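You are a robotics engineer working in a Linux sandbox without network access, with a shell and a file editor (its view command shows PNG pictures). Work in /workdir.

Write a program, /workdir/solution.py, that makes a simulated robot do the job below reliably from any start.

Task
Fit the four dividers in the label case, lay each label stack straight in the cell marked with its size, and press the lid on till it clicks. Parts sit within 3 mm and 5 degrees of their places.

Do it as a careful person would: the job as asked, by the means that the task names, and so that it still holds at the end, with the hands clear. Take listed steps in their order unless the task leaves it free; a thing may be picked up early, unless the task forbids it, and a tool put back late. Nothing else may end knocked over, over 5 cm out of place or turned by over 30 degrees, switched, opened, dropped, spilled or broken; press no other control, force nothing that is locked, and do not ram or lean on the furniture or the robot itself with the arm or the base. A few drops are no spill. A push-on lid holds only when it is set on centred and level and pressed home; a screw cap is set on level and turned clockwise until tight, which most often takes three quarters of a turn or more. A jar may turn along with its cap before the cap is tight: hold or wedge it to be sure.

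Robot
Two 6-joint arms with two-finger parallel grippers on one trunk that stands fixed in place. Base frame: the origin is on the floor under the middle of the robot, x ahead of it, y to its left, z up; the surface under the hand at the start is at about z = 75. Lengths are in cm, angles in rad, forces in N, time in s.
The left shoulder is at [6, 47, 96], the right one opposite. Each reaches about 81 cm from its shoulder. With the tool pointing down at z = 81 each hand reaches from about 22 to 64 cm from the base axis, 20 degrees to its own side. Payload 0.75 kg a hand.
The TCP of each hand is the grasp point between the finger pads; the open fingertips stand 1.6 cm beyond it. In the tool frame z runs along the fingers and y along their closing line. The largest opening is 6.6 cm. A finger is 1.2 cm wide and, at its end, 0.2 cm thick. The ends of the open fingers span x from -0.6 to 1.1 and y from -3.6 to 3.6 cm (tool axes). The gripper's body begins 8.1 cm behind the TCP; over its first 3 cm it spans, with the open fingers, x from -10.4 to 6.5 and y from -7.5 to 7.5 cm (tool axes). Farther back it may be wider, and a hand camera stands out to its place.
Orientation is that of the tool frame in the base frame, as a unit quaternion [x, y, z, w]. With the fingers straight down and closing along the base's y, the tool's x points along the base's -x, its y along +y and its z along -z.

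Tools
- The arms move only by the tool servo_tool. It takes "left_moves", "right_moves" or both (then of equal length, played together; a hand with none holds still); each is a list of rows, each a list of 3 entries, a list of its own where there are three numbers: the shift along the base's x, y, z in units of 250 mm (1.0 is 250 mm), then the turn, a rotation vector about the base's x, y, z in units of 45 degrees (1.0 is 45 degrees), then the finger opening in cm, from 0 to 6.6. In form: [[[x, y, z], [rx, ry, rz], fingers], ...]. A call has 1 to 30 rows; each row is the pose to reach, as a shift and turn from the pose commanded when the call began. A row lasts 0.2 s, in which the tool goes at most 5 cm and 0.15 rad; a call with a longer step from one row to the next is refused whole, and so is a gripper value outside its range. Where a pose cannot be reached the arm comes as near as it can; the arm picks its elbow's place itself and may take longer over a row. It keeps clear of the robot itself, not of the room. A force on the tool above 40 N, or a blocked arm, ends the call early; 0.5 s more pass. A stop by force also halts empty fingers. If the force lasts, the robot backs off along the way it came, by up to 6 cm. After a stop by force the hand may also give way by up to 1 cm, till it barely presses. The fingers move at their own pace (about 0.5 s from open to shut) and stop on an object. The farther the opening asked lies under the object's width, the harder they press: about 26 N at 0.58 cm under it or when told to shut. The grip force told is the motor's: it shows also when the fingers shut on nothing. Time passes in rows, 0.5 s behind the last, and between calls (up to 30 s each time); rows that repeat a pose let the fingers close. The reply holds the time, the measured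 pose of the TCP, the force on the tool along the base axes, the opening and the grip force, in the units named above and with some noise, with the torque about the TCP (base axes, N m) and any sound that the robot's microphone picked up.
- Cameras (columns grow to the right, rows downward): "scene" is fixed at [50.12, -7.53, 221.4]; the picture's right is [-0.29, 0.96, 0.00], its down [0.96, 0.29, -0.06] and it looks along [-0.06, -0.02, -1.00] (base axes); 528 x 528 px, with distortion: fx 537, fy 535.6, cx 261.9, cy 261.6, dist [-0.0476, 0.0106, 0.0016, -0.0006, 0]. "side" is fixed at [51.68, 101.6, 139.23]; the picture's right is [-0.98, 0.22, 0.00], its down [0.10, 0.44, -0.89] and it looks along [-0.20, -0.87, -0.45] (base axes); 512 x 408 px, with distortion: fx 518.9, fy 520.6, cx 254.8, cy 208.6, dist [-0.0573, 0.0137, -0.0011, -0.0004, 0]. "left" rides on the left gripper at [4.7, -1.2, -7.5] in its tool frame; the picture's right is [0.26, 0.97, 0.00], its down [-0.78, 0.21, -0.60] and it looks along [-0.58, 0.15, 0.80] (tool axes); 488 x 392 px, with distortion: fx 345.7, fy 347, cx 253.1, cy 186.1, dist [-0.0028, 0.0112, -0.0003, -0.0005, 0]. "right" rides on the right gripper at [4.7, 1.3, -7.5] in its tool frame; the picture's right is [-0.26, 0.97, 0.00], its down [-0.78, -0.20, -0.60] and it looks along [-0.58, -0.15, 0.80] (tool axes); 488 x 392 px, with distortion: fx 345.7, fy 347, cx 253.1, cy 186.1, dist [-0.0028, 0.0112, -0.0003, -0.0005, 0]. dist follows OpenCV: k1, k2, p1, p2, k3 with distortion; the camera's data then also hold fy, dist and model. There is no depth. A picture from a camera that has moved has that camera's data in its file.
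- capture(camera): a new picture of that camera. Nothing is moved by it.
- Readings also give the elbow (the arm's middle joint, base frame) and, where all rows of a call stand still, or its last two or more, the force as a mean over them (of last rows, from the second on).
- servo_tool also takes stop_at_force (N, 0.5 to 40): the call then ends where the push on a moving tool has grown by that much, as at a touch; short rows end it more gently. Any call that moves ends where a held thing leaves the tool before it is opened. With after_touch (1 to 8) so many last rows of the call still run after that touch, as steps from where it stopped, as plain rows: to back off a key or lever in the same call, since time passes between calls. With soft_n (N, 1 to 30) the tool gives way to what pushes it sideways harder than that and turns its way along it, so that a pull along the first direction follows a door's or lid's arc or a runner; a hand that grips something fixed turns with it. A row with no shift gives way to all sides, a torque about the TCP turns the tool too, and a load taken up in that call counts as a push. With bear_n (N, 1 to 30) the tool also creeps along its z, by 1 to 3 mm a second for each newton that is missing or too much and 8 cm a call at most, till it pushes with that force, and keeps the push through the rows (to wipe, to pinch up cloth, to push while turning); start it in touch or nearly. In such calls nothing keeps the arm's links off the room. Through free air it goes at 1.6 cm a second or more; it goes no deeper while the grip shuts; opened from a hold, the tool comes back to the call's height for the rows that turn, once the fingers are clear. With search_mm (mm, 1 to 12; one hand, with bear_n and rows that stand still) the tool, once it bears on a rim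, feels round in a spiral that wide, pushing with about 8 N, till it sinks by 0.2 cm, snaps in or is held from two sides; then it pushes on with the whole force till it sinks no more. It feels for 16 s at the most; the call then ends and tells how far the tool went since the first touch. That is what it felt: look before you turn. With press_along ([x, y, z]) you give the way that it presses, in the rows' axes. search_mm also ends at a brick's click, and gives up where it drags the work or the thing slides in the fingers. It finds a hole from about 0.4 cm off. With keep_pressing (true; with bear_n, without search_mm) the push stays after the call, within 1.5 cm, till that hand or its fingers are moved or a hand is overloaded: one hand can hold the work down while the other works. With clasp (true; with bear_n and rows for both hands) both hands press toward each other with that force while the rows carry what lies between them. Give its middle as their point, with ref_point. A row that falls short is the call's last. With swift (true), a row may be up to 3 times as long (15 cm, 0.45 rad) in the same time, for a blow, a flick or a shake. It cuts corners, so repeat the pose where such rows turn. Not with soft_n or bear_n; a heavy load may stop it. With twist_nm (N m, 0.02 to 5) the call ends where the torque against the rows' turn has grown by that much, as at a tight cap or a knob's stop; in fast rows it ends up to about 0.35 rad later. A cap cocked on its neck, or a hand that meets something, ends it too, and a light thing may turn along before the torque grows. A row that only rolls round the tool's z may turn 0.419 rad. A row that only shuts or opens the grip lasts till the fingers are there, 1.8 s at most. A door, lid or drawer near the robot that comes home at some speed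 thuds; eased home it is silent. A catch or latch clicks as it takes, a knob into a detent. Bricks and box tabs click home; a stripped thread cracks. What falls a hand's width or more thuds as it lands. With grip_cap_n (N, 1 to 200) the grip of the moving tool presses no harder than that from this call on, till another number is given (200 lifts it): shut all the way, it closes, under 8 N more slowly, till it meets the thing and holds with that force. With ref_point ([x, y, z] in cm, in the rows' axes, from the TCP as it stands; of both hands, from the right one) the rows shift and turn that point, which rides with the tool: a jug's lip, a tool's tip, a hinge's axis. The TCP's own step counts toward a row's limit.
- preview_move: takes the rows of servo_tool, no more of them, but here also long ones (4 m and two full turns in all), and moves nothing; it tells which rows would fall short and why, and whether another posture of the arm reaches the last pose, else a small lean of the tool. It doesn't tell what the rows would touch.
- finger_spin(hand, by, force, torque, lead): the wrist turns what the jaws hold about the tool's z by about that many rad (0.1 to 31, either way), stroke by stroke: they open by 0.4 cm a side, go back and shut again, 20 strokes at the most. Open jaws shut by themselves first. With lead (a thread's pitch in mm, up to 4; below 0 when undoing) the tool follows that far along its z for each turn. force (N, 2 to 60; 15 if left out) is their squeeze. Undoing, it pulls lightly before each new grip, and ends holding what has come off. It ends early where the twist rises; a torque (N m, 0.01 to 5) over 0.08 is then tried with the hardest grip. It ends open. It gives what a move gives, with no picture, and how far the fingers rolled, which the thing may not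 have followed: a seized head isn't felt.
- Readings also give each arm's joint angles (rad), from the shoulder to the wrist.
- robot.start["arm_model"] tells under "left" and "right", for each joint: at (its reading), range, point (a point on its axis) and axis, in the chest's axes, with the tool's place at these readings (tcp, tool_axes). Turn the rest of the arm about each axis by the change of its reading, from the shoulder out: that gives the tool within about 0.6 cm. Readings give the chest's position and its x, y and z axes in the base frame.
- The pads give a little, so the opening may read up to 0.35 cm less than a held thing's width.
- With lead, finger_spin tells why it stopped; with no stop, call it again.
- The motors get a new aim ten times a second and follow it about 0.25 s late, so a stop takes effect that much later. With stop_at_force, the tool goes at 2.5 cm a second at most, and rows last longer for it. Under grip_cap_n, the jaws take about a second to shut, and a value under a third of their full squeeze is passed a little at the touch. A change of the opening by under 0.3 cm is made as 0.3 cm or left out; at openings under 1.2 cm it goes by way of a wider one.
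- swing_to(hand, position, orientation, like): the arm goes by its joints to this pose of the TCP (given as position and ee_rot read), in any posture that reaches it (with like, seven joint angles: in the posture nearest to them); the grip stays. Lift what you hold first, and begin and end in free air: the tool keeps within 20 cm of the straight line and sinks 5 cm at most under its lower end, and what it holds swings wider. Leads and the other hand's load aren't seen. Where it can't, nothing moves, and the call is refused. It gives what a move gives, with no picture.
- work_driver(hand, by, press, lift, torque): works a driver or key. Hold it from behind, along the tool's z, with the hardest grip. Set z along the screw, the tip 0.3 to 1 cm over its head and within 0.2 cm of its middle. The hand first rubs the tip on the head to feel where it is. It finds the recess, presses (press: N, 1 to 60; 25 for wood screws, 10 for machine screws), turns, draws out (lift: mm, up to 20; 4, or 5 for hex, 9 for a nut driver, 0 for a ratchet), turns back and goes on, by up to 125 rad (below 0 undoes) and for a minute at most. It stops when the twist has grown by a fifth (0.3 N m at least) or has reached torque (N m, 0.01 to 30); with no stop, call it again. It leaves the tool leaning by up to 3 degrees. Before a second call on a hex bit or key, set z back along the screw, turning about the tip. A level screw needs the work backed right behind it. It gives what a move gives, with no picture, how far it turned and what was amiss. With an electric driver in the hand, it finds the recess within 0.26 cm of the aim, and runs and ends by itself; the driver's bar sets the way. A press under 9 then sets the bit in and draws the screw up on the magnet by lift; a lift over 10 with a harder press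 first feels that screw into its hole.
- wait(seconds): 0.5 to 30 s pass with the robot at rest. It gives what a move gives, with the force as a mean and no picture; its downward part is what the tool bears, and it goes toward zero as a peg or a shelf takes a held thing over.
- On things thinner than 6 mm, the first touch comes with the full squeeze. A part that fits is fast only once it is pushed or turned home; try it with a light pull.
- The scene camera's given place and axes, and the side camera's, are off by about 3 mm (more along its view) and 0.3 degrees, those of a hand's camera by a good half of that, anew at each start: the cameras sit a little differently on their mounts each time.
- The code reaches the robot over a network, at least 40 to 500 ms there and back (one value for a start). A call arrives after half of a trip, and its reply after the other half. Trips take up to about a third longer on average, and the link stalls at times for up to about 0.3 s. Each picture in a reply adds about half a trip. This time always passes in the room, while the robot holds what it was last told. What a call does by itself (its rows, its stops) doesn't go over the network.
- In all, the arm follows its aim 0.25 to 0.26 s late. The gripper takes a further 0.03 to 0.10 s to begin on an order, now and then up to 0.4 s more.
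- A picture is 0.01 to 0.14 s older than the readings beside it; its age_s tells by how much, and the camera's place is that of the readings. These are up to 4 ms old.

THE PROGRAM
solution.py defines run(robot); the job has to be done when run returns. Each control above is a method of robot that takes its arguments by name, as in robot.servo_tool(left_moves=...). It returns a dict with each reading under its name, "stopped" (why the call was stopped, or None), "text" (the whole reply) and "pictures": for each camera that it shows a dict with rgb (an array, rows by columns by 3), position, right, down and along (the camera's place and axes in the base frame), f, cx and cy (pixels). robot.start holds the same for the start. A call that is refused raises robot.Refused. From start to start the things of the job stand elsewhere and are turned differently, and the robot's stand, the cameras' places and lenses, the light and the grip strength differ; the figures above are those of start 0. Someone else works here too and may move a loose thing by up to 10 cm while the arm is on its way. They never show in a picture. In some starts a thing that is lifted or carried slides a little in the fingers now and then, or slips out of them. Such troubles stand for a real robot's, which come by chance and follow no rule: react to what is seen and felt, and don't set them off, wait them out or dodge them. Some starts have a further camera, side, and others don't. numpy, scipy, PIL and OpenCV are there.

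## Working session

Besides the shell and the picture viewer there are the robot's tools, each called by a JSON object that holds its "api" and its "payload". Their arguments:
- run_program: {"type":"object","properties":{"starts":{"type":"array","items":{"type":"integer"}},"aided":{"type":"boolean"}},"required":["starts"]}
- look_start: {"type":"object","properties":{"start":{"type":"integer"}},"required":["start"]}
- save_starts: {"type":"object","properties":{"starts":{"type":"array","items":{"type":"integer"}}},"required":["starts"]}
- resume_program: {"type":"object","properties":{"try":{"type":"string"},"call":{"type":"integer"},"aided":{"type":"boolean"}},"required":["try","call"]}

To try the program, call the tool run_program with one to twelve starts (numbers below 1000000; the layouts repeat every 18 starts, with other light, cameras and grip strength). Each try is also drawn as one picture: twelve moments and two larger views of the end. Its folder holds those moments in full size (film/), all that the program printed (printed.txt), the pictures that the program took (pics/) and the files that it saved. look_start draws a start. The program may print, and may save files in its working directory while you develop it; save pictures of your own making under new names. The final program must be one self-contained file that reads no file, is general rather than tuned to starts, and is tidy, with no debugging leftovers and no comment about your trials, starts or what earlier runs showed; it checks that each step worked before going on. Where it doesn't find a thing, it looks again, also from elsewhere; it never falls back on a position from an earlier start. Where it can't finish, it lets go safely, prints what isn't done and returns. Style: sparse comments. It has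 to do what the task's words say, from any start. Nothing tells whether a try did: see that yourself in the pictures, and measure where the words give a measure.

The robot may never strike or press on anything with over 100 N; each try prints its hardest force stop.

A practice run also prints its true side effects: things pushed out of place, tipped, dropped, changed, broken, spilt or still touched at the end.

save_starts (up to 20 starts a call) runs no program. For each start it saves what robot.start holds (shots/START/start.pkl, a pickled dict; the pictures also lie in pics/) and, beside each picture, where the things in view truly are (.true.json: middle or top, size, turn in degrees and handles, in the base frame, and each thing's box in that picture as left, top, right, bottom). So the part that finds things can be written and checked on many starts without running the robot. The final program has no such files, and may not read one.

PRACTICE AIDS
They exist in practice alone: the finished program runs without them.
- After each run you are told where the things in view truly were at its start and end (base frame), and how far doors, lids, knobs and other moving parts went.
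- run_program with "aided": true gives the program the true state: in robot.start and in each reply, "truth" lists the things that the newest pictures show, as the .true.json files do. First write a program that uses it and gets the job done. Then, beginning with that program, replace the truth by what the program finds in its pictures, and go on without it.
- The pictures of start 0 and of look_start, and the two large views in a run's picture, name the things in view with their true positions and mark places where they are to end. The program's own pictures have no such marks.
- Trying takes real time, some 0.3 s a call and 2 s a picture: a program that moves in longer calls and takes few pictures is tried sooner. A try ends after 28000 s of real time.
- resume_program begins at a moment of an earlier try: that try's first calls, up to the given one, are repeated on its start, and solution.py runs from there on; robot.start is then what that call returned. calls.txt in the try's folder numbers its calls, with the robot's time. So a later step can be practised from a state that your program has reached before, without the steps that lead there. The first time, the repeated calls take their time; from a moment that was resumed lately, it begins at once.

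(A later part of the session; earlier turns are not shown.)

View /workdir/viz/a.png

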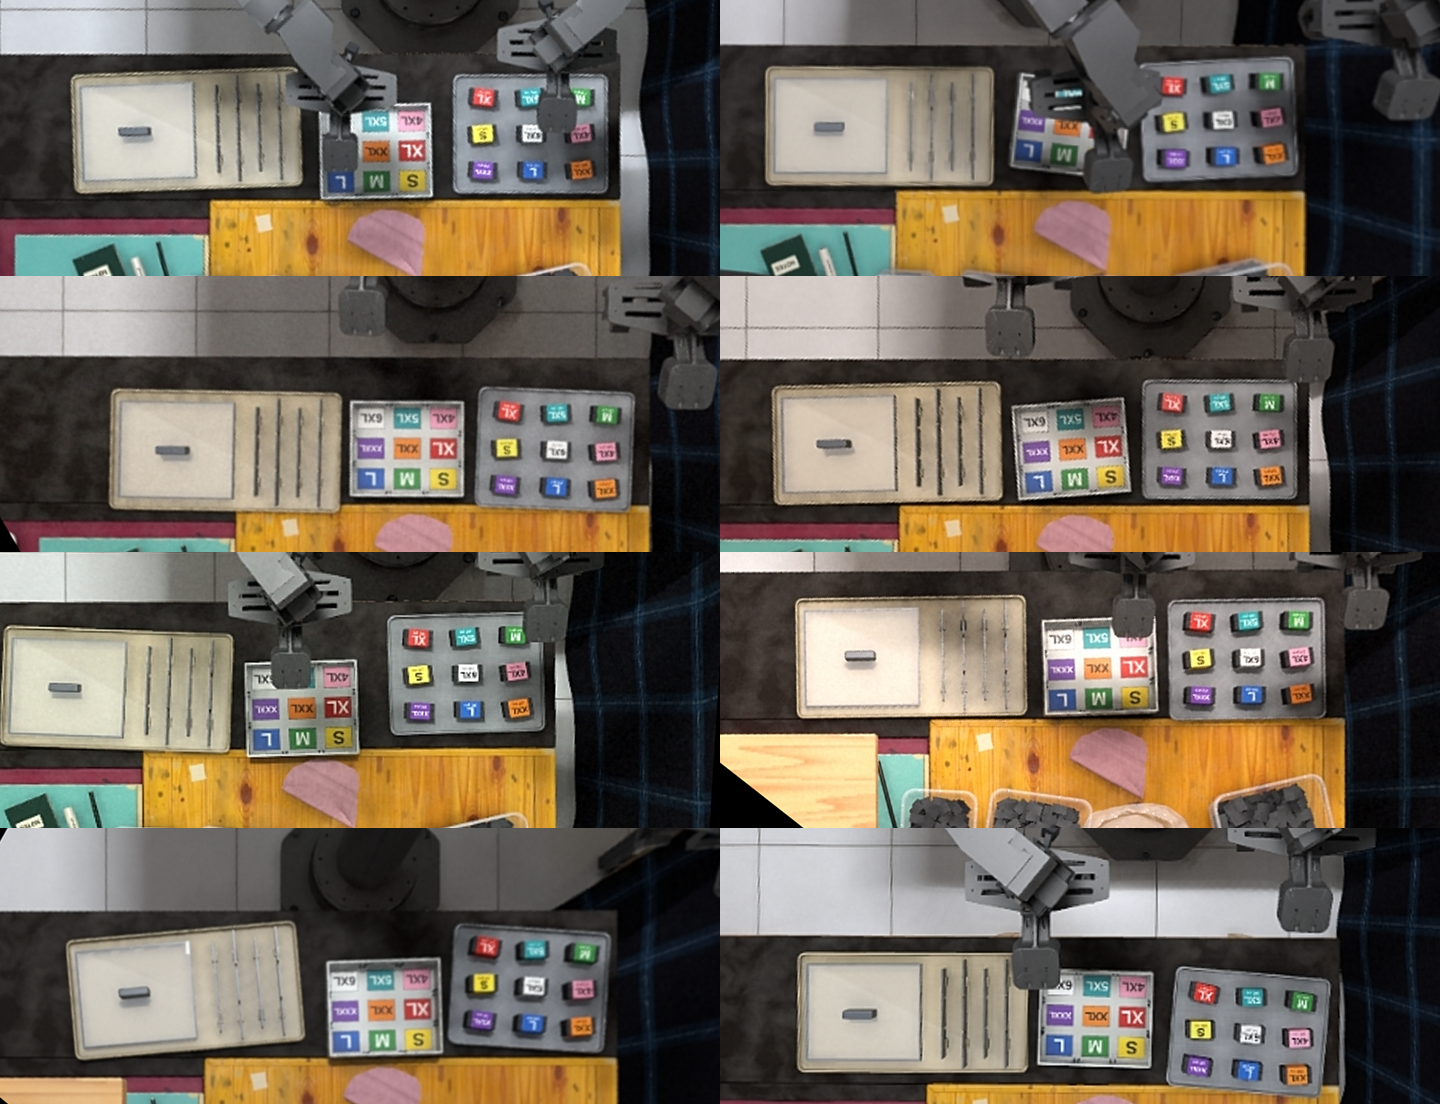

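```bash
mkdir -p /workdir/src && cd /workdir && cat > src/a_base.py <<'EOF'
"""Fits the dividers, the label stacks and the lid of the label case. Lengths in cm."""
import itertools

import cv2
import numpy as np
from scipy.optimize import linear_sum_assignment
from scipy.spatial.transform import Rotation

X, Y, Z = np.eye(3)
NONE = np.zeros(3)
DEG = np.pi / 180
SIGNS = (-1, 1)

TABLE = 75.0
TRAY_FLOOR = TABLE + 0.4
CASE = np.array([15.6, 18.6, 3.0])
WALL, CASE_FLOOR = 0.3, 0.47
PITCH = np.array([5.1, 6.1])
STACK = np.array([2.7, 4.8, 2.3])
BAND = 3.2
LONG, SHORT, THICK, HIGH = 17.9, 14.9, 0.3, 2.0
RACK_PITCH = 3.5
LID = np.array([16.3, 19.3, 1.1])
HANDLE = np.array([1.2, 4.6, 3.3])

# size: colour of its band and mark, and its cell
SIZES = {
    'L': ((45, 90, 185), (1, -1)), 'M': ((50, 140, 65), (1, 0)), 'S': ((235, 205, 45), (1, 1)),
    'XXXL': ((115, 65, 165), (0, -1)), 'XXL': ((230, 125, 40), (0, 0)), 'XL': ((205, 50, 48), (0, 1)),
    '6XL': ((230, 230, 230), (-1, -1)), '5XL': ((55, 160, 165), (-1, 0)), '4XL': ((235, 160, 190), (-1, 1)),
}
DARK, SLATE, GREY, PALE, WHITE = (50, 50, 52), (90, 96, 108), (130, 132, 135), (185, 190, 190), (215, 220, 222)
BEIGE = (175, 168, 145)


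class Trouble(Exception):
    """A step did not work out."""


# ---------------------------------------------------------------- geometry

def turn(vector):
    return Rotation.from_rotvec(vector).as_matrix()


def pose(position=NONE, rotation=np.eye(3)):
    T = np.eye(4)
    T[:3, :3], T[:3, 3] = rotation, position
    return T


def flat(x, y, z, yaw=0.0):
    return pose((x, y, z), turn(Z * yaw))


def yaw_of(T):
    return np.arctan2(T[1, 0], T[0, 0])


def inv(T):
    return pose(-T[:3, :3].T @ T[:3, 3], T[:3, :3].T)


def apply(T, points):
    return np.asarray(points, float) @ T[:3, :3].T + T[:3, 3]


def twist(x):
    return pose(x[:3], turn(x[3:]))


def shifted(T, x):
    """T moved by x[:3] and turned about its own origin by x[3:], both in the outer axes."""
    return pose(T[:3, 3] + x[:3], turn(x[3:]) @ T[:3, :3])


def raised(T, height):
    return pose(Z * height) @ T


def diff(A, B):
    return np.r_[A[:3, 3] - B[:3, 3], Rotation.from_matrix(A[:3, :3] @ B[:3, :3].T).as_rotvec()]


def spread(shift, angle):
    return np.r_[np.ones(3) * shift, np.ones(3) * angle * DEG]


# ---------------------------------------------------------------- shapes

def edge(a, b, out, inner, outer, seen=NONE, unseen=NONE):
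    """Points on an edge that shows while the face `seen` looks at the eye and the face `unseen` does not."""
    a, b = np.array(a, float), np.array(b, float)
    length = np.linalg.norm(b - a)
    count = int(np.clip(length / 0.2, 2, 8 + length * 1.5))
    return [np.r_[a + (b - a) * (k + 0.5) / count, (b - a) / length, out, inner, outer, seen, unseen, count ** -0.6]
            for k in range(count)]


def frame(centre, size, inner, outer, sign=1):
    """The four edges of a level rectangle."""
    rows = []
    for (u, v), s in itertools.product(((X, Y), (Y, X)), SIGNS):
        middle, half = centre + s * u * (u[:2] @ size[:2]) / 2, v * (v[:2] @ size[:2] / 2 - 0.15)
        rows += edge(middle - half, middle + half, s * sign * u, inner, outer)
    return rows


def outline(box, colour, ground, skip=lambda u, v: False):
    """The edges of a box that can be its silhouette."""
    centre, size = box
    rows = []
    for (i, j), s, t in itertools.product(itertools.permutations(range(3), 2), SIGNS, SIGNS):
        u, v, w = s * np.eye(3)[i], t * np.eye(3)[j], np.eye(3)[3 - i - j]
        middle, half = centre + (u + v) * size / 2, w * np.maximum(size / 2 - 0.12, size / 5)
        if not skip(u, v):
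            rows += edge(middle - half, middle + half, u + v, colour, ground, u, v)
    return rows


def block(x, y, bottom, size):
    return np.array([x, y, bottom + size[2] / 2]), np.array(size, float)


class Shape:
    """Edges for the hand cameras, boxes that hide things, and a sketch from above for the scene camera."""

    def __init__(self, edges, boxes=(), sketch=()):
        rows = np.array(edges)
        self.point, self.along, self.out, self.inner, self.outer, self.seen, self.unseen = np.hsplit(rows[:, :21], 7)
        self.weight, self.boxes, self.sketch = rows[:, 21], boxes, sketch


def case_shape():
    edges = frame(Z * CASE[2], CASE, WHITE, DARK) + frame(Z * CASE[2], CASE - 2 * WALL, WHITE, GREY, -1)
    sketch = [(0, 0, *CASE[:2], PALE)]
    for colour, cell in SIZES.values():
        x, y = PITCH * cell
        edges += frame(np.array([x, y, CASE_FLOOR]), (3.59, 4.59), GREY if min(colour) > 150 else colour, PALE)
        sketch.append((x, y, 3.6, 4.6, colour))
    boxes = []
    for s in SIGNS:
        boxes += [block(s * (CASE[0] - WALL) / 2, 0, 0, (WALL, CASE[1], CASE[2])),
                  block(0, s * (CASE[1] - WALL) / 2, 0, (CASE[0], WALL, CASE[2]))]
        for t in SIGNS:
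            boxes += [block(s * 7.3, t * PITCH[1] / 2, CASE_FLOOR, (0.4, 0.9, 1.9)),
                      block(s * PITCH[0] / 2, t * 8.8, CASE_FLOOR, (0.9, 0.4, 1.9))]
    return Shape(edges, boxes, sketch)


def stack_shape(colour):
    width, length, height = STACK
    end = (length - BAND) / 2
    edges = outline(block(0, 0, 0, (width, BAND, height)), colour, GREY, lambda u, v: u[1] or v[1] or u[2] + v[2] < 1)
    for s in SIGNS:
        edges += outline(block(0, s * (length - end) / 2, 0, (width - 0.06, end, height - 0.03)), DARK, GREY,
                         lambda u, v: s * (u[1] + v[1]) < 0 or u[2] + v[2] < 0)
        y = s * BAND / 2
        edges += edge((-1.2, y, height), (1.2, y, height), s * Y, colour, DARK, Z)
        for t in SIGNS:
            edges += edge((t * width / 2, y, 0.8), (t * width / 2, y, height - 0.2), s * Y, colour, DARK, t * X)
    sketch = [(0, 0, width + 2.4, length + 2, GREY), (0, 0, width, length, DARK), (0, 0, width, BAND, colour)]
    return Shape(edges, [block(0, 0, 0, STACK)], sketch)


def divider_shape(length):
    box = block(0, 0, 0, (length, THICK, HIGH))
    edges = outline(box, DARK, BEIGE, lambda u, v: not (u[0] or v[0]))
    notch, half = PITCH[1] / 2 if length == LONG else PITCH[0] / 2, length / 2 - 0.15
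    for (a, b), s in itertools.product(((-half, -notch - 0.5), (0.5 - notch, notch - 0.5), (notch + 0.5, half)), SIGNS):
        y = s * THICK / 2
        edges += edge((a, y, HIGH), (b, y, HIGH), s * Y + Z, SLATE, BEIGE, Z, s * Y)
        edges += edge((a, y, HIGH), (b, y, HIGH), s * Y - Z, SLATE, DARK, Z, -s * Y)
        edges += edge((a, y, 0), (b, y, 0), s * Y - Z, DARK, BEIGE, s * Y, -Z)
    return Shape(edges, [box], [(0, 0, LONG + 1.5, RACK_PITCH, BEIGE), (0, 0, length, 0.45, SLATE)])


def lid_shape():
    cap = block(0, 0, 0, LID)
    handle = block(0, 0, LID[2], HANDLE - Z * LID[2])
    edges = outline(handle, DARK, PALE) + outline(cap, DARK, BEIGE, lambda u, v: v[2] >= 0)
    for u, s in itertools.product((X, Y), SIGNS):
        middle, half = (s * u / 2 + Z) * LID, (X + Y - u) * (LID / 2 - 0.4)
        edges += edge(middle - half, middle + half, s * u - Z, PALE, DARK, Z, -s * u)
    return Shape(edges, [cap, handle], [(0, 0, 11, 14, PALE), (0, 0, HANDLE[0] + 0.2, HANDLE[1] + 0.2, SLATE)])


def fingers_shape(gap):
    edges = []
    for s in SIGNS:
        front, back = np.array([0.79, s * gap / 2, 1.75]), np.array([-0.19, s * (gap / 2 - 0.01), 1.74])
        outer, rise, fall = front + s * 0.175 * Y, np.array([0.199, s * 0.441, -1]), np.array([-0.365, s * 0.101, -1])
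        edges += edge(front + 0.15 * (back - front), front + 0.85 * (back - front), -s * Y, DARK, PALE)
        edges += edge(outer + 0.2 * rise, outer + 3 * rise, (1, s * 0.5, 0.5), DARK, PALE)
        edges += edge(back + 0.2 * fall, back + 4 * fall, -s * Y, DARK, PALE)
    return Shape(edges)


def finger_hulls(gap):
    hulls = []
    for s in SIGNS:
        hulls.append([(x + dx * d, s * (gap / 2 + y + dy * d), 1.75 - d)
                      for d in (0, 7.5) for x, dx in ((0.79, 0.2), (-0.19, -0.365)) for y, dy in ((0, 0.1), (0.18, 0.44))])
        hulls.append([(x, s * (gap / 2 + y), z)
                      for x, z in ((2.25, -3.85), (2.8, -4.4), (3.1, -6.5), (0, -6.5), (0, -4)) for y in (0.58, 3.4)])
    return hulls


BODY_HULLS = [list(itertools.product(*ranges)) for ranges in (
    ((-3.5, 3.5), (-7.5, 7.5), (-12, -6)), ((-10.4, 6.5), (-2.8, 2.8), (-14, -7.5)), ((-4, 4), (-4, 4), (-24, -10)))]
EOF
cat > src/b_see.py <<'EOF'


# ---------------------------------------------------------------- pictures

def sample(image, uv):
    grid = uv.reshape(len(uv), -1, 2).astype(np.float32)
    values = cv2.remap(image, grid, None, cv2.INTER_LINEAR, borderMode=cv2.BORDER_REPLICATE)
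    return values.reshape(uv.shape[:-1] + image.shape[2:])


def tone(rgb):
    return np.log(np.asarray(rgb, np.float32) + 20)


def unit(v):
    return v / (np.linalg.norm(v, axis=-1, keepdims=True) + 1e-9)


class View:
    def __init__(self, picture, arm=None):
        self.arm, self.rgb = arm, picture['rgb'].astype(np.float32)
        self.focal = np.array([picture['f'], picture.get('fy', picture['f'])])
        self.centre, self.dist = np.array([picture['cx'], picture['cy']]), picture.get('dist', np.zeros(5))
        self.told = pose(picture['position'], np.stack([picture['right'], picture['down'], picture['along']], 1))
        self.sharp = cv2.GaussianBlur(self.rgb, (0, 0), 0.6)
        self.soft = tone(cv2.GaussianBlur(self.rgb, (0, 0), 1.2))
        self.mask = np.zeros(self.rgb.shape[:2], np.uint8)

    def eye(self):
        return self.arm.tool @ self.arm.mount if self.arm else self.told

    def project(self, points):
        p = apply(inv(self.eye()), points)
        x, y = np.moveaxis(p[..., :2] / np.maximum(p[..., 2:], 0.5), -1, 0)
        r = np.minimum(x * x + y * y, 2)
        k1, k2, p1, p2, k3 = self.dist
        gain = 1 + r * (k1 + r * (k2 + r * k3))
        bent = [x * gain + 2 * p1 * x * y + p2 * (r + 2 * x * x), y * gain + p1 * (r + 2 * y * y) + 2 * p2 * x * y]
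        return np.stack(bent, -1) * self.focal + self.centre

    def cover(self, T, hulls):
        for hull in hulls:
            points = apply(T, hull)
            if apply(inv(self.eye()), points)[:, 2].max() > 1:
                corners = cv2.convexHull(np.round(self.project(points)).astype(np.int32))
                cv2.fillConvexPoly(self.mask, corners, 1)
                cv2.polylines(self.mask, [corners], True, 1, 6)

    def free(self, uv):
        height, width = self.mask.shape
        u, v = np.moveaxis(np.round(uv).astype(int), -1, 0)
        inside = (u >= 2) & (u < width - 2) & (v >= 2) & (v < height - 2)
        return inside & (self.mask[np.clip(v, 0, height - 1), np.clip(u, 0, width - 1)] == 0)

    def find_edges(self, uv, normal, contrast, reach):
        """Offset along the normal, and trust, of the nearest step in colour of the expected kind."""
        s = np.arange(-reach - 1.5, reach + 1.6, 0.5)
        across = np.array([-1.5, 0, 1.5])[:, None] * (normal[:, ::-1] * (-1, 1))[:, None, None]
        points = uv[:, None, None] + s[:, None, None] * normal[:, None, None] + across
        level = (sample(self.sharp, points).mean(2) * unit(contrast)[:, None]).sum(2)
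        slope = (level[:, 2:] - level[:, :-2]) * self.free(points[:, 1:-1, 1])
        before, here, after, s = slope[:, :-2], slope[:, 1:-1], slope[:, 2:], s[2:-2]
        merit = (here >= before) * (here > after) * np.sqrt(np.maximum(here, 0)) * np.exp(-0.6 * (s / reach) ** 2)
        best = np.arange(len(uv)), merit.argmax(1)
        a, b, c = before[best], here[best], after[best]
        offset = s[best[1]] + 0.5 * np.clip(0.5 * (a - c) / np.minimum(a - 2 * b + c, -1e-6), -1, 1)
        return offset, (merit[best] > 0) * np.clip((b - 2.5) / 8, 0, 1)

    def match(self, uv, normal, contrast, weight, reach):
        """Score and shift at which the edges lie best on the picture."""
        line = np.arange(-reach, reach + 1, 2)
        shifts = np.stack(np.meshgrid(line, line), -1).reshape(-1, 2)
        at = uv[:, None] + shifts
        step = sample(self.soft, at + 2 * normal[:, None]) - sample(self.soft, at - 2 * normal[:, None])
        along = np.maximum((step * unit(contrast)[:, None]).sum(2), 0)
        alike = along / (np.linalg.norm(step, axis=2) + 0.03)
        strong = np.minimum(along / (0.5 * np.linalg.norm(contrast, axis=1)[:, None]), 1)
        score = weight @ (strong * alike ** 4 * self.free(at)) * (1 - 0.15 * (shifts ** 2).sum(1) / reach ** 2)
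        return score.max(), shifts[score.argmax()]


class Plan:
    """The scene camera's picture as a map of the table at one height."""
    ORIGIN, EXTENT, SCALE = np.array([15.0, -85.0]), (62, 140), 4

    def __init__(self, view, height):
        x, y = np.indices(np.multiply(self.EXTENT, self.SCALE)) / self.SCALE + self.ORIGIN[:, None, None]
        self.xy = np.stack([x, y], -1)
        self.rgb = sample(view.sharp, view.project(np.stack([x, y, np.full_like(x, height)], -1)))
        self.map = self.channels(self.rgb)

    @staticmethod
    def channels(rgb):
        return tone(rgb) @ np.float32([[0.33, 1, 0.55], [0.33, -1, 0.55], [0.33, 0, -1.1]])

    def scores(self, sketch, yaws):
        """For each place, how well the sketch fits there and at which yaw."""
        half = np.max([(abs(x) + w / 2, abs(y) + h / 2) for x, y, w, h, _ in sketch], 0)
        rows, cols = np.int32(half * self.SCALE)
        grid = np.moveaxis(np.mgrid[-rows:rows + 1, -cols:cols + 1], 0, -1) / self.SCALE
        padded = cv2.copyMakeBorder(self.map, rows, rows, cols, cols, cv2.BORDER_REPLICATE)
        scores = []
        for yaw in yaws:
            local = grid @ turn(Z * yaw)[:2, :2]
            image = np.ones(grid.shape[:2] + (3,)) * sketch[0][4]
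            for x, y, w, h, colour in sketch:
                inside = np.clip((np.array([w, h]) / 2 - abs(local - (x, y))) * self.SCALE + 0.5, 0, 1)
                image += inside.prod(2)[..., None] * (colour - image)
            pattern = self.channels(cv2.GaussianBlur(image, (0, 0), 0.9))
            scores.append(cv2.matchTemplate(padded, pattern, cv2.TM_CCOEFF_NORMED))
        return np.max(scores, 0), np.asarray(yaws)[np.argmax(scores, 0)]

    def plain(self, size):
        """Where the ground is pale and not strongly coloured."""
        mean = cv2.blur(self.rgb, (size * self.SCALE,) * 2)
        return (mean.min(2) > 0.6 * mean.max(2)) & (mean.mean(2) > 0.5 * np.percentile(self.rgb.mean(2), 97))

    def best(self, score, yaw):
        at = np.unravel_index(score.argmax(), score.shape)
        return score[at], self.xy[at], yaw[at]
EOF
cat > t9.py <<'EOF'
import pickle,json,time
exec(open('src/a_base.py').read()+open('src/b_see.py').read())
np.set_printoptions(precision=2,suppress=True,linewidth=200)
for st in range(18):
    s=pickle.load(open(f'shots/{st}/start.pkl','rb')); v=View(s['pictures']['scene']); t0=time.time()
    t=json.load(open(f'shots/{st}/pics/000_scene.true.json'))['things']; g=lambda *n:np.array([x['centre'][:2]+[x['yaw']] for x in t if x['name'] in n])
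    def err(b,tr,o):
        if not len(tr): return 'none'
        k=np.linalg.norm(tr[:,:2]-b[1],axis=1).argmin(); return f'{b[0]:.2f} {np.linalg.norm(tr[k,:2]-b[1]):.1f} {b[2]/DEG-tr[k,2]-o:+.0f}'
    def second(p,sc,b,r=6): return f'({(sc*(np.linalg.norm(p.xy-b[1],axis=2)>r)).max():.2f})'
    p=Plan(v,75.47); sc,y=p.scores(case_shape().sketch,np.arange(-30,31,3)*DEG); b=p.best(sc,y); out=['case',err(b,g('label case'),90),second(p,sc,b)]
    p=Plan(v,78.2); sc,y=p.scores(lid_shape().sketch,np.arange(-30,31,3)*DEG); sc*=p.plain(10); b=p.best(sc,y); out+=['lid',err(b,g('case lid'),90),second(p,sc,b)]
    sk=[(x,y+(1.5-k)*3.5,w,h,c) for k,L in enumerate((LONG,SHORT)*2) for x,y,w,h,c in divider_shape(L).sketch]
    p=Plan(v,76.6); sc,y=p.scores(sk,np.arange(-20,21,2)*DEG); sc*=p.plain(10); b=p.best(sc,y); out+=['div',err(b,g('long divider','short divider').mean(0)[None],0),second(p,sc,b,2)]
    p=Plan(v,77.5); S={k:p.scores(stack_shape(c).sketch,np.arange(-18,19,6)*DEG) for k,(c,_) in SIZES.items()}
    print(st,*out,round(time.time()-t0,1))
    print('   ',*[f'{k}:{err(p.best(*S[k]),g("label stack"),90)}{second(p,S[k][0],p.best(*S[k]),2)}' for k in S])
EOF
python t9.py
```

```text
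0 case 0.62 0.6 -1 (0.37) lid 0.87 1.2 -2 (0.56) div 0.38 0.9 +0 (0.28) 2.9
    L:0.79 0.4 +2(0.65) M:0.49 17.7 +10(0.48) S:0.84 0.5 +2(0.83) XXXL:0.72 0.6 -2(0.53) XXL:0.87 0.4 -1(0.77) XL:0.75 0.8 +0(0.72) 6XL:0.79 0.5 +6(0.61) 5XL:0.72 0.4 +2(0.61) 4XL:0.67 0.6 +0(0.67)
1 case 0.71 0.7 -1 (0.44) lid 0.84 0.6 +1 (0.34) div 0.18 0.7 -1 (0.16) 3.0
    L:0.66 1.0 -1(0.65) M:0.48 1.5 -12(0.47) S:0.77 0.8 -1(0.74) XXXL:0.55 23.9 -13(0.54) XXL:0.77 0.8 +2(0.74) XL:0.67 18.2 +7(0.65) 6XL:0.66 0.8 +3(0.58) 5XL:0.60 1.0 -1(0.59) 4XL:0.58 0.9 -2(0.57)
2 case 0.68 0.7 +1 (0.40) lid 0.83 0.8 -1 (0.33) div 0.34 0.7 +0 (0.25) 3.0
    L:0.74 0.2 -2(0.67) M:0.51 0.0 -7(0.49) S:0.80 0.4 +1(0.75) XXXL:0.65 0.3 +0(0.53) XXL:0.83 0.4 +1(0.77) XL:0.73 16.8 -8(0.66) 6XL:0.70 0.6 +3(0.67) 5XL:0.68 0.2 -2(0.67) 4XL:0.62 0.3 +3(0.62)
3 case 0.41 28.8 +6 (0.37) lid 0.90 0.9 +0 (0.47) div 0.45 0.7 +0 (0.27) 2.9
    L:0.72 0.7 +5(0.66) M:0.49 57.1 -7(0.45) S:0.82 0.8 +2(0.80) XXXL:0.62 0.9 -5(0.56) XXL:0.85 1.0 +2(0.72) XL:0.75 0.6 +4(0.66) 6XL:0.74 0.8 +3(0.63) 5XL:0.67 0.7 +5(0.66) 4XL:0.70 0.6 +3(0.61)
4 case 0.77 0.5 +1 (0.46) lid 0.88 0.4 +1 (0.47) div 0.70 0.1 -1 (0.54) 2.9
    L:0.76 0.5 +4(0.69) M:0.53 18.9 -6(0.48) S:0.82 0.4 +2(0.81) XXXL:0.76 0.7 -6(0.64) XXL:0.85 0.4 +2(0.78) XL:0.74 0.8 -3(0.74) 6XL:0.78 0.6 +3(0.60) 5XL:0.71 0.5 +4(0.66) 4XL:0.67 0.6 -3(0.63)
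5 case 0.86 0.4 +0 (0.48) lid 0.87 0.2 +1 (0.47) div 0.76 0.4 -1 (0.55) 3.0
    L:0.81 0.3 -2(0.70) M:0.60 0.5 -1(0.53) S:0.85 0.3 +1(0.84) XXXL:0.74 0.5 +0(0.64) XXL:0.89 0.5 +1(0.79) XL:0.75 16.8 +4(0.74) 6XL:0.80 0.2 +2(0.69) 5XL:0.74 0.3 -2(0.74) 4XL:0.81 0.4 +1(0.69)
6 case 0.78 0.3 -2 (0.47) lid 0.88 0.3 +0 (0.43) div 0.59 0.2 -1 (0.47) 2.9
    L:0.77 0.3 +1(0.67) M:0.57 0.6 -4(0.53) S:0.84 0.3 +1(0.82) XXXL:0.66 0.5 -3(0.62) XXL:0.85 0.5 +4(0.78) XL:0.74 17.3 -5(0.68) 6XL:0.73 0.2 -1(0.61) 5XL:0.71 0.3 +1(0.71) 4XL:0.68 0.3 +4(0.64)
7 case 0.72 0.3 +2 (0.43) lid 0.86 1.0 -1 (0.39) div 0.72 0.5 -1 (0.57) 2.9
    L:0.84 0.6 -4(0.68) M:0.65 0.7 -3(0.51) S:0.84 0.5 -1(0.83) XXXL:0.75 0.6 -2(0.64) XXL:0.88 0.5 -1(0.77) XL:0.73 16.7 +2(0.72) 6XL:0.80 0.3 +0(0.68) 5XL:0.76 0.6 +1(0.76) 4XL:0.81 0.5 -1(0.74)
8 case 0.81 0.5 -2 (0.40) lid 0.85 0.6 +0 (0.40) div 0.39 0.8 -1 (0.27) 3.0
    L:0.76 0.9 -2(0.66) M:0.56 1.1 +0(0.47) S:0.83 0.9 +2(0.79) XXXL:0.62 22.8 +12(0.62) XXL:0.86 0.9 +2(0.78) XL:0.75 17.1 +12(0.68) 6XL:0.71 0.6 -3(0.61) 5XL:0.69 0.9 -2(0.64) 4XL:0.67 0.7 +2(0.64)
9 case 0.80 0.8 +1 (0.45) lid 0.87 0.4 -1 (0.45) div 0.64 0.7 +0 (0.50) 3.0
    L:0.78 1.0 -6(0.68) M:0.50 1.0 -5(0.49) S:0.86 0.9 +3(0.75) XXXL:0.70 0.9 -4(0.64) XXL:0.89 0.9 +3(0.76) XL:0.72 0.9 -1(0.72) 6XL:0.77 0.9 -2(0.66) 5XL:0.72 0.8 +0(0.72) 4XL:0.74 0.7 +4(0.66)
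10 case 0.47 29.5 -13 (0.45) lid 0.89 0.5 +1 (0.41) div 0.47 0.7 -1 (0.38) 2.9
    L:0.76 0.5 -4(0.65) M:0.55 0.8 -3(0.49) S:0.84 0.6 +2(0.82) XXXL:0.66 0.5 -2(0.61) XXL:0.86 0.4 -1(0.76) XL:0.76 0.7 +1(0.69) 6XL:0.73 0.5 +0(0.63) 5XL:0.70 0.5 -4(0.68) 4XL:0.70 0.5 +0(0.63)
11 case 0.65 0.5 +0 (0.44) lid 0.86 0.4 -1 (0.49) div 0.62 0.1 +1 (0.42) 2.9
    L:0.65 37.3 +13(0.63) M:0.49 57.9 +7(0.49) S:0.80 0.3 +5(0.77) XXXL:0.54 0.7 -5(0.54) XXL:0.81 0.4 +3(0.80) XL:0.75 18.2 -7(0.65) 6XL:0.70 0.5 -2(0.64) 5XL:0.58 0.6 -1(0.53) 4XL:0.65 0.4 +4(0.62)
12 case 0.69 1.1 +1 (0.39) lid 0.85 0.8 -1 (0.50) div 0.22 0.7 +1 (0.14) 2.9
    L:0.68 1.0 +1(0.66) M:0.52 0.7 -4(0.43) S:0.77 1.1 -2(0.72) XXXL:0.58 0.8 -3(0.50) XXL:0.80 1.1 -2(0.76) XL:0.73 16.2 +1(0.66) 6XL:0.63 1.2 -1(0.58) 5XL:0.63 1.0 +1(0.62) 4XL:0.57 0.9 +0(0.56)
13 case 0.66 0.6 +0 (0.38) lid 0.46 0.1 +4 (0.43) div 0.23 0.4 +2 (0.21) 2.7
    L:0.69 0.5 +1(0.65) M:0.55 0.6 +2(0.48) S:0.79 0.5 +1(0.78) XXXL:0.64 0.8 +9(0.54) XXL:0.81 0.8 -2(0.79) XL:0.77 0.4 +0(0.73) 6XL:0.73 0.4 -1(0.63) 5XL:0.70 0.5 +0(0.63) 4XL:0.68 0.5 +5(0.60)
14 case 0.75 0.1 +1 (0.35) lid 0.87 0.8 +1 (0.41) div 0.33 0.3 +1 (0.20) 2.7
    L:0.65 38.1 +13(0.64) M:0.51 16.8 +13(0.47) S:0.79 0.1 +5(0.78) XXXL:0.56 22.3 +13(0.55) XXL:0.79 0.2 +3(0.79) XL:0.76 16.6 +13(0.65) 6XL:0.66 0.1 -2(0.61) 5XL:0.59 0.5 -7(0.57) 4XL:0.65 0.1 +3(0.59)
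15 case 0.80 0.8 +1 (0.44) lid 0.32 56.4 +19 (0.31) div 0.20 4.5 +0 (0.19) 2.6
    L:0.82 0.7 +3(0.66) M:0.70 0.8 -2(0.52) S:0.84 0.6 +3(0.82) XXXL:0.75 0.5 -1(0.51) XXL:0.86 0.5 +0(0.77) XL:0.79 0.7 +2(0.71) 6XL:0.85 0.7 +1(0.72) 5XL:0.81 0.8 -3(0.75) 4XL:0.81 0.9 +1(0.73)
16 case 0.81 0.5 +1 (0.37) lid 0.89 0.3 +0 (0.57) div 0.70 0.3 +0 (0.56) 2.7
    L:0.81 0.4 +0(0.66) M:0.63 0.4 +2(0.52) S:0.84 0.2 -2(0.84) XXXL:0.75 0.1 +2(0.61) XXL:0.88 0.2 -2(0.78) XL:0.81 0.3 -1(0.73) 6XL:0.85 0.2 -1(0.68) 5XL:0.81 0.3 +0(0.75) 4XL:0.78 0.4 -2(0.70)
17 case 0.44 27.9 +0 (0.42) lid 0.86 1.3 +1 (0.49) div 0.38 0.9 +1 (0.28) 2.7
    L:0.63 1.0 -1(0.56) M:0.49 57.6 -7(0.43) S:0.79 1.1 +3(0.72) XXXL:0.55 0.8 -5(0.47) XXL:0.80 1.1 +3(0.69) XL:0.65 1.0 +4(0.61) 6XL:0.72 1.0 +4(0.62) 5XL:0.61 0.9 -1(0.58) 4XL:0.66 1.1 +3(0.59)
```

```bash
cd /workdir && cat > t9.py <<'EOF'
import pickle,json,time
exec(open('src/a_base.py').read()+open('src/b_see.py').read())
np.set_printoptions(precision=2,suppress=True,linewidth=200)
order=['S','M','L','XL','XXL','XXXL','4XL','5XL','6XL']
tab={k:[] for k in order}
for st in range(18):
    s=pickle.load(open(f'shots/{st}/start.pkl','rb')); v=View(s['pictures']['scene']); t0=time.time()
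    t=json.load(open(f'shots/{st}/pics/000_scene.true.json'))['things']; g=lambda *n:np.array([x['centre'][:2]+[x['yaw']] for x in t if x['name'] in n])
    p=Plan(v,77.5); p.channels=lambda rgb:tone(rgb).max(2); p.map=p.channels(p.rgb)
    sc,y=p.scores(stack_shape((170,170,170)).sketch,np.arange(-18,19,6)*DEG)
    sc*=np.linalg.norm(p.xy-g('label case')[0,:2],axis=2)>10
    tr=g('label stack'); out=[]
    for k in range(13):
        b=p.best(sc,y); sc*=np.linalg.norm(p.xy-b[1],axis=2)>3.5
        d=np.linalg.norm(tr[:,:2]-b[1],axis=1); j=d.argmin()
        T=flat(*b[1],77.6,b[2]); band=sample(v.sharp,v.project(apply(T,[(a,c,0) for a in np.linspace(-1,1,5) for c in np.linspace(-1.2,1.2,7)])))
        ground=sample(v.sharp,v.project(apply(T,[(a,c,-2.2) for a in(-3,3) for c in np.linspace(-3,3,7)]+[(a,c,-2.2) for c in(-4,4) for a in np.linspace(-2,2,5)])))
        ch=Plan.channels(band).mean(0)-np.median(Plan.channels(ground),0)
        out.append(f'{b[0]:.2f}'+(f'/{b[2]/DEG-tr[j,2]-90:+.0f}' if d[j]<1.5 else '*'))
        if d[j]<1.5 and len(tr)==9: tab[order[j]].append(ch)
    print(st,len(tr),*out)
for k in order: a=np.array(tab[k]); print(k,len(a),a.mean(0),a.std(0),Plan.channels(SIZES[k][0])-Plan.channels(GREY))
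EOF
python t9.py
```

```text
0 9 0.77/-2 0.76/+0 0.74/+2 0.72/+2 0.69* 0.67/+6 0.64/-1 0.64/+1 0.64* 0.63* 0.62* 0.58/-1 0.56*
1 9 0.67* 0.61/-2 0.60/-5 0.59/+5 0.58* 0.57/-1 0.57* 0.57* 0.56* 0.56/-2 0.56* 0.56* 0.55/-6
2 9 0.66/-3 0.66/+0 0.66* 0.65* 0.65/-2 0.64/+4 0.61/-1 0.60/-3 0.60* 0.60* 0.60/+4 0.59* 0.59/+1
3 9 0.65/-5 0.64/+5 0.64/-2 0.63/+5 0.63* 0.63* 0.63* 0.62/+3 0.58* 0.57/-2 0.57/-6 0.57* 0.56/+8
4 9 0.80/-6 0.75/-3 0.74/-2 0.70* 0.68/+4 0.68/+9 0.65* 0.65* 0.63* 0.62/-2 0.61* 0.59* 0.58/+2
5 9 0.81/+0 0.79/-2 0.76/-1 0.76/+3 0.72/-2 0.71* 0.71/-4 0.71/+1 0.71/-4 0.70/+1 0.68* 0.66* 0.66*
6 9 0.70/-3 0.68/+0 0.68/-4 0.68/+1 0.67* 0.66/-1 0.65* 0.64* 0.63/-1 0.63/+1 0.61/+4 0.61/+4 0.60*
7 9 0.79/-2 0.79/+2 0.76/-3 0.76* 0.75/+1 0.75/+0 0.72/+0 0.72* 0.72/-1 0.72/-1 0.71/-4 0.67* 0.63*
8 9 0.69* 0.67/+0 0.66/-2 0.66* 0.65/+0 0.63/-3 0.63* 0.62* 0.61/-2 0.61/+4 0.60/-10 0.60/-3 0.57*
9 9 0.75/-6 0.73/-4 0.73/-1 0.71* 0.70/+7 0.70/-2 0.69/+0 0.69/+3 0.68* 0.68/+4 0.68* 0.66/+0 0.62*
10 9 0.73/-2 0.71/+2 0.71/+1 0.70/+2 0.70/-4 0.67* 0.67/+0 0.65/-3 0.64* 0.62/+0 0.62/-1 0.61* 0.60*
11 9 0.65* 0.63* 0.62* 0.58/+1 0.57/-2 0.57/+5 0.57/-1 0.56/+1 0.56* 0.55* 0.55* 0.55* 0.54*
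12 9 0.62* 0.62* 0.60/-5 0.60/+0 0.60/+1 0.58* 0.58/-3 0.57/-4 0.57/+1 0.57* 0.57* 0.56* 0.55*
13 9 0.70/+7 0.68/+0 0.67/+0 0.67/-3 0.65/-1 0.64* 0.64/-5 0.64/+5 0.64/-4 0.63/+4 0.62* 0.62* 0.60*
14 9 0.64* 0.63* 0.63* 0.59* 0.58* 0.57/-5 0.57* 0.56* 0.56/-8 0.56* 0.56/+1 0.55/-1 0.54*
15 9 0.88/-3 0.86/-3 0.85/-2 0.84/+2 0.83/+1 0.82/+1 0.82/-1 0.81/+3 0.79* 0.74/+0 0.74* 0.67* 0.60*
16 9 0.86/+0 0.83/+2 0.82/+0 0.81/-1 0.79/+2 0.78/-1 0.78/+0 0.76/+4 0.75/-2 0.75* 0.68* 0.65* 0.65*
17 9 0.68* 0.60* 0.60/+1 0.58/-2 0.58* 0.57* 0.57/-1 0.56/-2 0.56* 0.56* 0.55* 0.55/+5 0.55*
S 15 [0.11 0.05 0.84] [0.03 0.02 0.11] [0.02 0.14 1.46]
M 15 [-0.08 -0.36  0.19] [0.1  0.03 0.01] [-0.43 -0.81  0.27]
L 18 [-0.1  -0.34 -0.61] [0.03 0.02 0.02] [-0.29 -0.51 -0.95]
XL 18 [-0.03  0.63  0.4 ] [0.06 0.06 0.04] [-0.39  1.18  0.7 ]
XXL 12 [-0.14  0.46  0.99] [0.06 0.04 0.05] [-0.16  0.56  1.3 ]
XXXL 18 [ 0.03  0.27 -0.32] [0.03 0.01 0.01] [-0.17  0.48 -0.57]
4XL 10 [0.14 0.33 0.06] [0.05 0.04 0.02] [0.33 0.36 0.05]
5XL 17 [ 0.06 -0.5  -0.27] [0.05 0.03 0.02] [-0.11 -0.86 -0.48]
6XL 14 [0.32 0.02 0.03] [0.05 0.01 0.02] [0.49 0.01 0.03]
```

```bash
cd /workdir && cat > t9.py <<'EOF'
import pickle,json,time
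exec(open('src/a_base.py').read()+open('src/b_see.py').read())
np.set_printoptions(precision=2,suppress=True,linewidth=200)
order=['S','M','L','XL','XXL','XXXL','4XL','5XL','6XL']
for st in range(18):
    s=pickle.load(open(f'shots/{st}/start.pkl','rb')); v=View(s['pictures']['scene']); t0=time.time()
    t=json.load(open(f'shots/{st}/pics/000_scene.true.json'))['things']; g=lambda *n:np.array([x['centre'][:2]+[x['yaw']] for x in t if x['name'] in n])
    p=Plan(v,77.5); tr=g('label stack'); out=[]
    hue=cv2.blur(p.map,(9,9))[...,1:]; hue-=np.median(hue[(abs(hue).max(2)<.2)&(p.map[...,0]>4.4)],0)
    for j,k in enumerate(order):
        sc,y=p.scores(stack_shape(SIZES[k][0]).sketch,np.arange(-18,19,6)*DEG)
        sc*=np.linalg.norm(p.xy-g('label case')[0,:2],axis=2)>10
        e=.62*Plan.channels(SIZES[k][0])[1:]
        sc*=1/(1+((hue-e)**2).sum(2)/(.12+.25*np.linalg.norm(e))**2)
        b=p.best(sc,y); sc*=np.linalg.norm(p.xy-b[1],axis=2)>3.5
        out.append(f'{b[0]:.2f}'+('*' if np.linalg.norm(tr[j,:2]-b[1])>1.5 else ' ')+f'({sc.max():.2f})')
    print(st,*out)
EOF
python t9.py
```

```text
0 0.83 (0.32) 0.21*(0.21) 0.79 (0.19) 0.50 (0.28) 0.62 (0.42) 0.65 (0.09) 0.42 (0.30) 0.57 (0.34) 0.77 (0.57)
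1 0.71 (0.32) 0.39 (0.14) 0.61 (0.21) 0.61 (0.20) 0.63 (0.44) 0.51 (0.09) 0.46 (0.29) 0.58 (0.29) 0.61 (0.52)
2 0.60 (0.42) 0.38 (0.21) 0.69 (0.26) 0.43 (0.30) 0.70 (0.52) 0.63 (0.09) 0.57 (0.31) 0.66 (0.35) 0.65 (0.59)
3 0.77 (0.32) 0.31 (0.20) 0.67 (0.27) 0.62 (0.25) 0.54*(0.45) 0.59 (0.10) 0.41 (0.28) 0.66 (0.31) 0.72 (0.54)
4 0.60 (0.30) 0.23*(0.18) 0.74 (0.22) 0.47 (0.27) 0.56 (0.40) 0.73 (0.09) 0.59 (0.30) 0.64 (0.27) 0.76 (0.58)
5 0.76 (0.45) 0.41 (0.21) 0.79 (0.25) 0.52 (0.23) 0.75 (0.41) 0.69 (0.09) 0.59 (0.26) 0.71 (0.29) 0.74 (0.51)
6 0.70 (0.39) 0.41 (0.21) 0.69 (0.24) 0.49 (0.25) 0.66 (0.40) 0.63 (0.10) 0.58 (0.31) 0.71 (0.30) 0.67 (0.51)
7 0.77 (0.43) 0.48 (0.22) 0.83 (0.25) 0.41 (0.26) 0.77 (0.42) 0.69 (0.09) 0.53 (0.24) 0.74 (0.28) 0.79 (0.67)
8 0.78 (0.33) 0.41 (0.21) 0.66 (0.23) 0.47 (0.21) 0.56*(0.49) 0.57 (0.10) 0.53 (0.33) 0.62 (0.31) 0.59 (0.50)
9 0.57 (0.36) 0.36 (0.21) 0.77 (0.24) 0.48 (0.23) 0.64 (0.38) 0.67 (0.10) 0.45*(0.31) 0.72 (0.33) 0.73 (0.65)
10 0.81 (0.30) 0.42 (0.22) 0.66 (0.31) 0.69 (0.25) 0.53 (0.42) 0.65 (0.09) 0.45 (0.32) 0.68 (0.30) 0.72 (0.57)
11 0.55 (0.33) 0.18*(0.17) 0.60 (0.27) 0.55 (0.22) 0.59 (0.40) 0.49 (0.10) 0.42 (0.20) 0.51 (0.32) 0.65 (0.63)
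12 0.43 (0.30) 0.40 (0.11) 0.66 (0.21) 0.55 (0.18) 0.58 (0.39) 0.57 (0.09) 0.54 (0.25) 0.61 (0.26) 0.56*(0.54)
13 0.76 (0.32) 0.48 (0.23) 0.66 (0.23) 0.76 (0.28) 0.56 (0.40) 0.62 (0.09) 0.52 (0.31) 0.66 (0.30) 0.59*(0.54)
14 0.59 (0.34) 0.38 (0.10) 0.58 (0.26) 0.64 (0.16) 0.56 (0.40) 0.50 (0.09) 0.43 (0.20) 0.56 (0.31) 0.58*(0.58)
15 0.73 (0.43) 0.57 (0.24) 0.79 (0.27) 0.63 (0.27) 0.69 (0.53) 0.74 (0.13) 0.78 (0.35) 0.80 (0.39) 0.83 (0.58)
16 0.79 (0.41) 0.51 (0.22) 0.77 (0.26) 0.74 (0.28) 0.65 (0.41) 0.74 (0.10) 0.69 (0.25) 0.81 (0.28) 0.83 (0.60)
17 0.70 (0.31) 0.30 (0.19) 0.62 (0.28) 0.58 (0.22) 0.55 (0.40) 0.51 (0.10) 0.40 (0.21) 0.58 (0.32) 0.71 (0.58)
```

```bash
cd /workdir && cat > t9.py <<'EOF'
import pickle,json,time
exec(open('src/a_base.py').read()+open('src/b_see.py').read())
np.set_printoptions(precision=2,suppress=True,linewidth=200)
order=['S','M','L','XL','XXL','XXXL','4XL','5XL','6XL']
for st in range(18):
    s=pickle.load(open(f'shots/{st}/start.pkl','rb')); v=View(s['pictures']['scene']); t0=time.time()
    t=json.load(open(f'shots/{st}/pics/000_scene.true.json'))['things']; g=lambda *n:np.array([x['centre'][:2]+[x['yaw']] for x in t if x['name'] in n])
    p=Plan(v,77.5); tr=g('label stack'); out=[]
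    hue=cv2.blur(p.map,(9,9))[...,1:]; hue-=np.median(hue[(abs(hue).max(2)<.2)&(p.map[...,0]>4.4)],0)
    L=tone(p.rgb).max(2); ends=cv2.blur(L,(1,7)); band=cv2.blur(L,(9,7)); 
    e=cv2.erode(ends,np.ones((1,3))); e=np.maximum(np.roll(e,8,1),np.roll(e,-8,1))
    side=np.min([np.roll(cv2.blur(L,(3,3)),(a,b),(0,1)) for a in(-11,11) for b in(-8,0,8)],0)
    like=np.clip((band-e)/.3,0,1)*np.clip((side-e+.25)/.3,0,1); like=cv2.dilate(like,np.ones((3,3)))
    S={}
    for j,k in enumerate(order):
        sc,y=p.scores(stack_shape(SIZES[k][0]).sketch,np.arange(-18,19,6)*DEG)
        sc*=np.linalg.norm(p.xy-g('label case')[0,:2],axis=2)>10
        e=.62*Plan.channels(SIZES[k][0])[1:]
        sc*=like/(1+((hue-e)**2).sum(2)/(.12+.25*np.linalg.norm(e))**2); S[k]=sc,y
    mid=np.median([p.best(*S[k])[1] for k in order],0)
    for j,k in enumerate(order):
        sc,y=S[k]; sc*=np.linalg.norm(p.xy-mid,axis=2)<24
        b=p.best(sc,y); sc*=np.linalg.norm(p.xy-b[1],axis=2)>3.5; b2=p.best(sc,y)
        out.append(f'{b[0]:.2f}'+('*' if np.linalg.norm(tr[j,:2]-b[1])>1.5 else ' ')+f'({b2[0]:.2f}'+('s' if np.linalg.norm(tr[:,:2]-b2[1],axis=1).min()<2 else ' ')+')')
    print(st,*out)
EOF
python t9.py
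```

```text
0 0.83 (0.32s) 0.15 (0.10s) 0.79 (0.19s) 0.50 (0.19s) 0.62 (0.42s) 0.65 (0.08 ) 0.41 (0.25s) 0.56 (0.27s) 0.77 (0.37 )
1 0.71 (0.30s) 0.39 (0.10s) 0.61 (0.20s) 0.61 (0.20s) 0.63 (0.34s) 0.51 (0.09s) 0.46 (0.23 ) 0.58 (0.19s) 0.61 (0.49 )
2 0.60 (0.42s) 0.38 (0.11s) 0.69 (0.22s) 0.43 (0.16s) 0.70 (0.35s) 0.63 (0.09s) 0.57 (0.21s) 0.66 (0.24s) 0.65 (0.36 )
3 0.77 (0.23s) 0.24 (0.09s) 0.67 (0.21s) 0.62 (0.10s) 0.38*(0.36s) 0.59 (0.07 ) 0.40 (0.21s) 0.66 (0.23s) 0.72 (0.31 )
4 0.60 (0.24s) 0.10*(0.04 ) 0.74 (0.21s) 0.47 (0.12s) 0.44 (0.36s) 0.73 (0.09 ) 0.24*(0.19s) 0.64 (0.26s) 0.75 (0.46 )
5 0.76 (0.45s) 0.41 (0.11s) 0.79 (0.25s) 0.52 (0.16s) 0.75 (0.40s) 0.69 (0.09s) 0.59 (0.22s) 0.71 (0.26s) 0.74 (0.38 )
6 0.70 (0.39s) 0.41 (0.10s) 0.69 (0.24s) 0.49 (0.15s) 0.66 (0.34s) 0.63 (0.10s) 0.58 (0.20s) 0.71 (0.24s) 0.67 (0.36 )
7 0.77 (0.43s) 0.48 (0.13s) 0.83 (0.25s) 0.41 (0.18s) 0.77 (0.42s) 0.69 (0.09s) 0.53 (0.24s) 0.74 (0.28s) 0.79 (0.57 )
8 0.78 (0.32s) 0.41 (0.11s) 0.66 (0.22s) 0.47 (0.13s) 0.56*(0.39s) 0.57 (0.10s) 0.53 (0.19s) 0.62 (0.22s) 0.59 (0.38 )
9 0.57 (0.36s) 0.32 (0.12s) 0.77 (0.24s) 0.48 (0.16s) 0.64 (0.35s) 0.67 (0.08 ) 0.45 (0.24s) 0.72 (0.28s) 0.73 (0.65 )
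10 0.81 (0.29s) 0.42 (0.10s) 0.66 (0.22s) 0.69 (0.14s) 0.53 (0.38s) 0.65 (0.08 ) 0.45 (0.26s) 0.68 (0.23s) 0.72 (0.38 )
11 0.53 (0.31s) 0.15 (0.07s) 0.60 (0.22 ) 0.55 (0.16s) 0.58 (0.28s) 0.49 (0.06 ) 0.17*(0.13s) 0.51 (0.20s) 0.58 (0.25 )
12 0.43 (0.30s) 0.40 (0.11s) 0.66 (0.20s) 0.55 (0.17s) 0.58 (0.27s) 0.57 (0.09s) 0.54 (0.16 ) 0.61 (0.22s) 0.54 (0.40 )
13 0.76 (0.32s) 0.48 (0.10s) 0.66 (0.23s) 0.76 (0.15s) 0.55 (0.36s) 0.62 (0.09s) 0.52 (0.18s) 0.66 (0.22s) 0.53 (0.39 )
14 0.59 (0.34s) 0.38 (0.09s) 0.58 (0.19s) 0.64 (0.14s) 0.56 (0.30s) 0.50 (0.07 ) 0.39 (0.16s) 0.56 (0.19s) 0.58 (0.27 )
15 0.73 (0.43s) 0.57 (0.12s) 0.79 (0.27s) 0.63 (0.17s) 0.69 (0.43s) 0.74 (0.13s) 0.78 (0.30s) 0.80 (0.28s) 0.83 (0.44 )
16 0.79 (0.41s) 0.51 (0.11s) 0.77 (0.26s) 0.74 (0.16s) 0.65 (0.41s) 0.74 (0.10s) 0.69 (0.25s) 0.81 (0.27s) 0.83 (0.44 )
17 0.70 (0.22s) 0.28 (0.09s) 0.62 (0.18s) 0.58 (0.09s) 0.39 (0.34s) 0.51 (0.07 ) 0.40 (0.20s) 0.58 (0.23s) 0.71 (0.58 )
```

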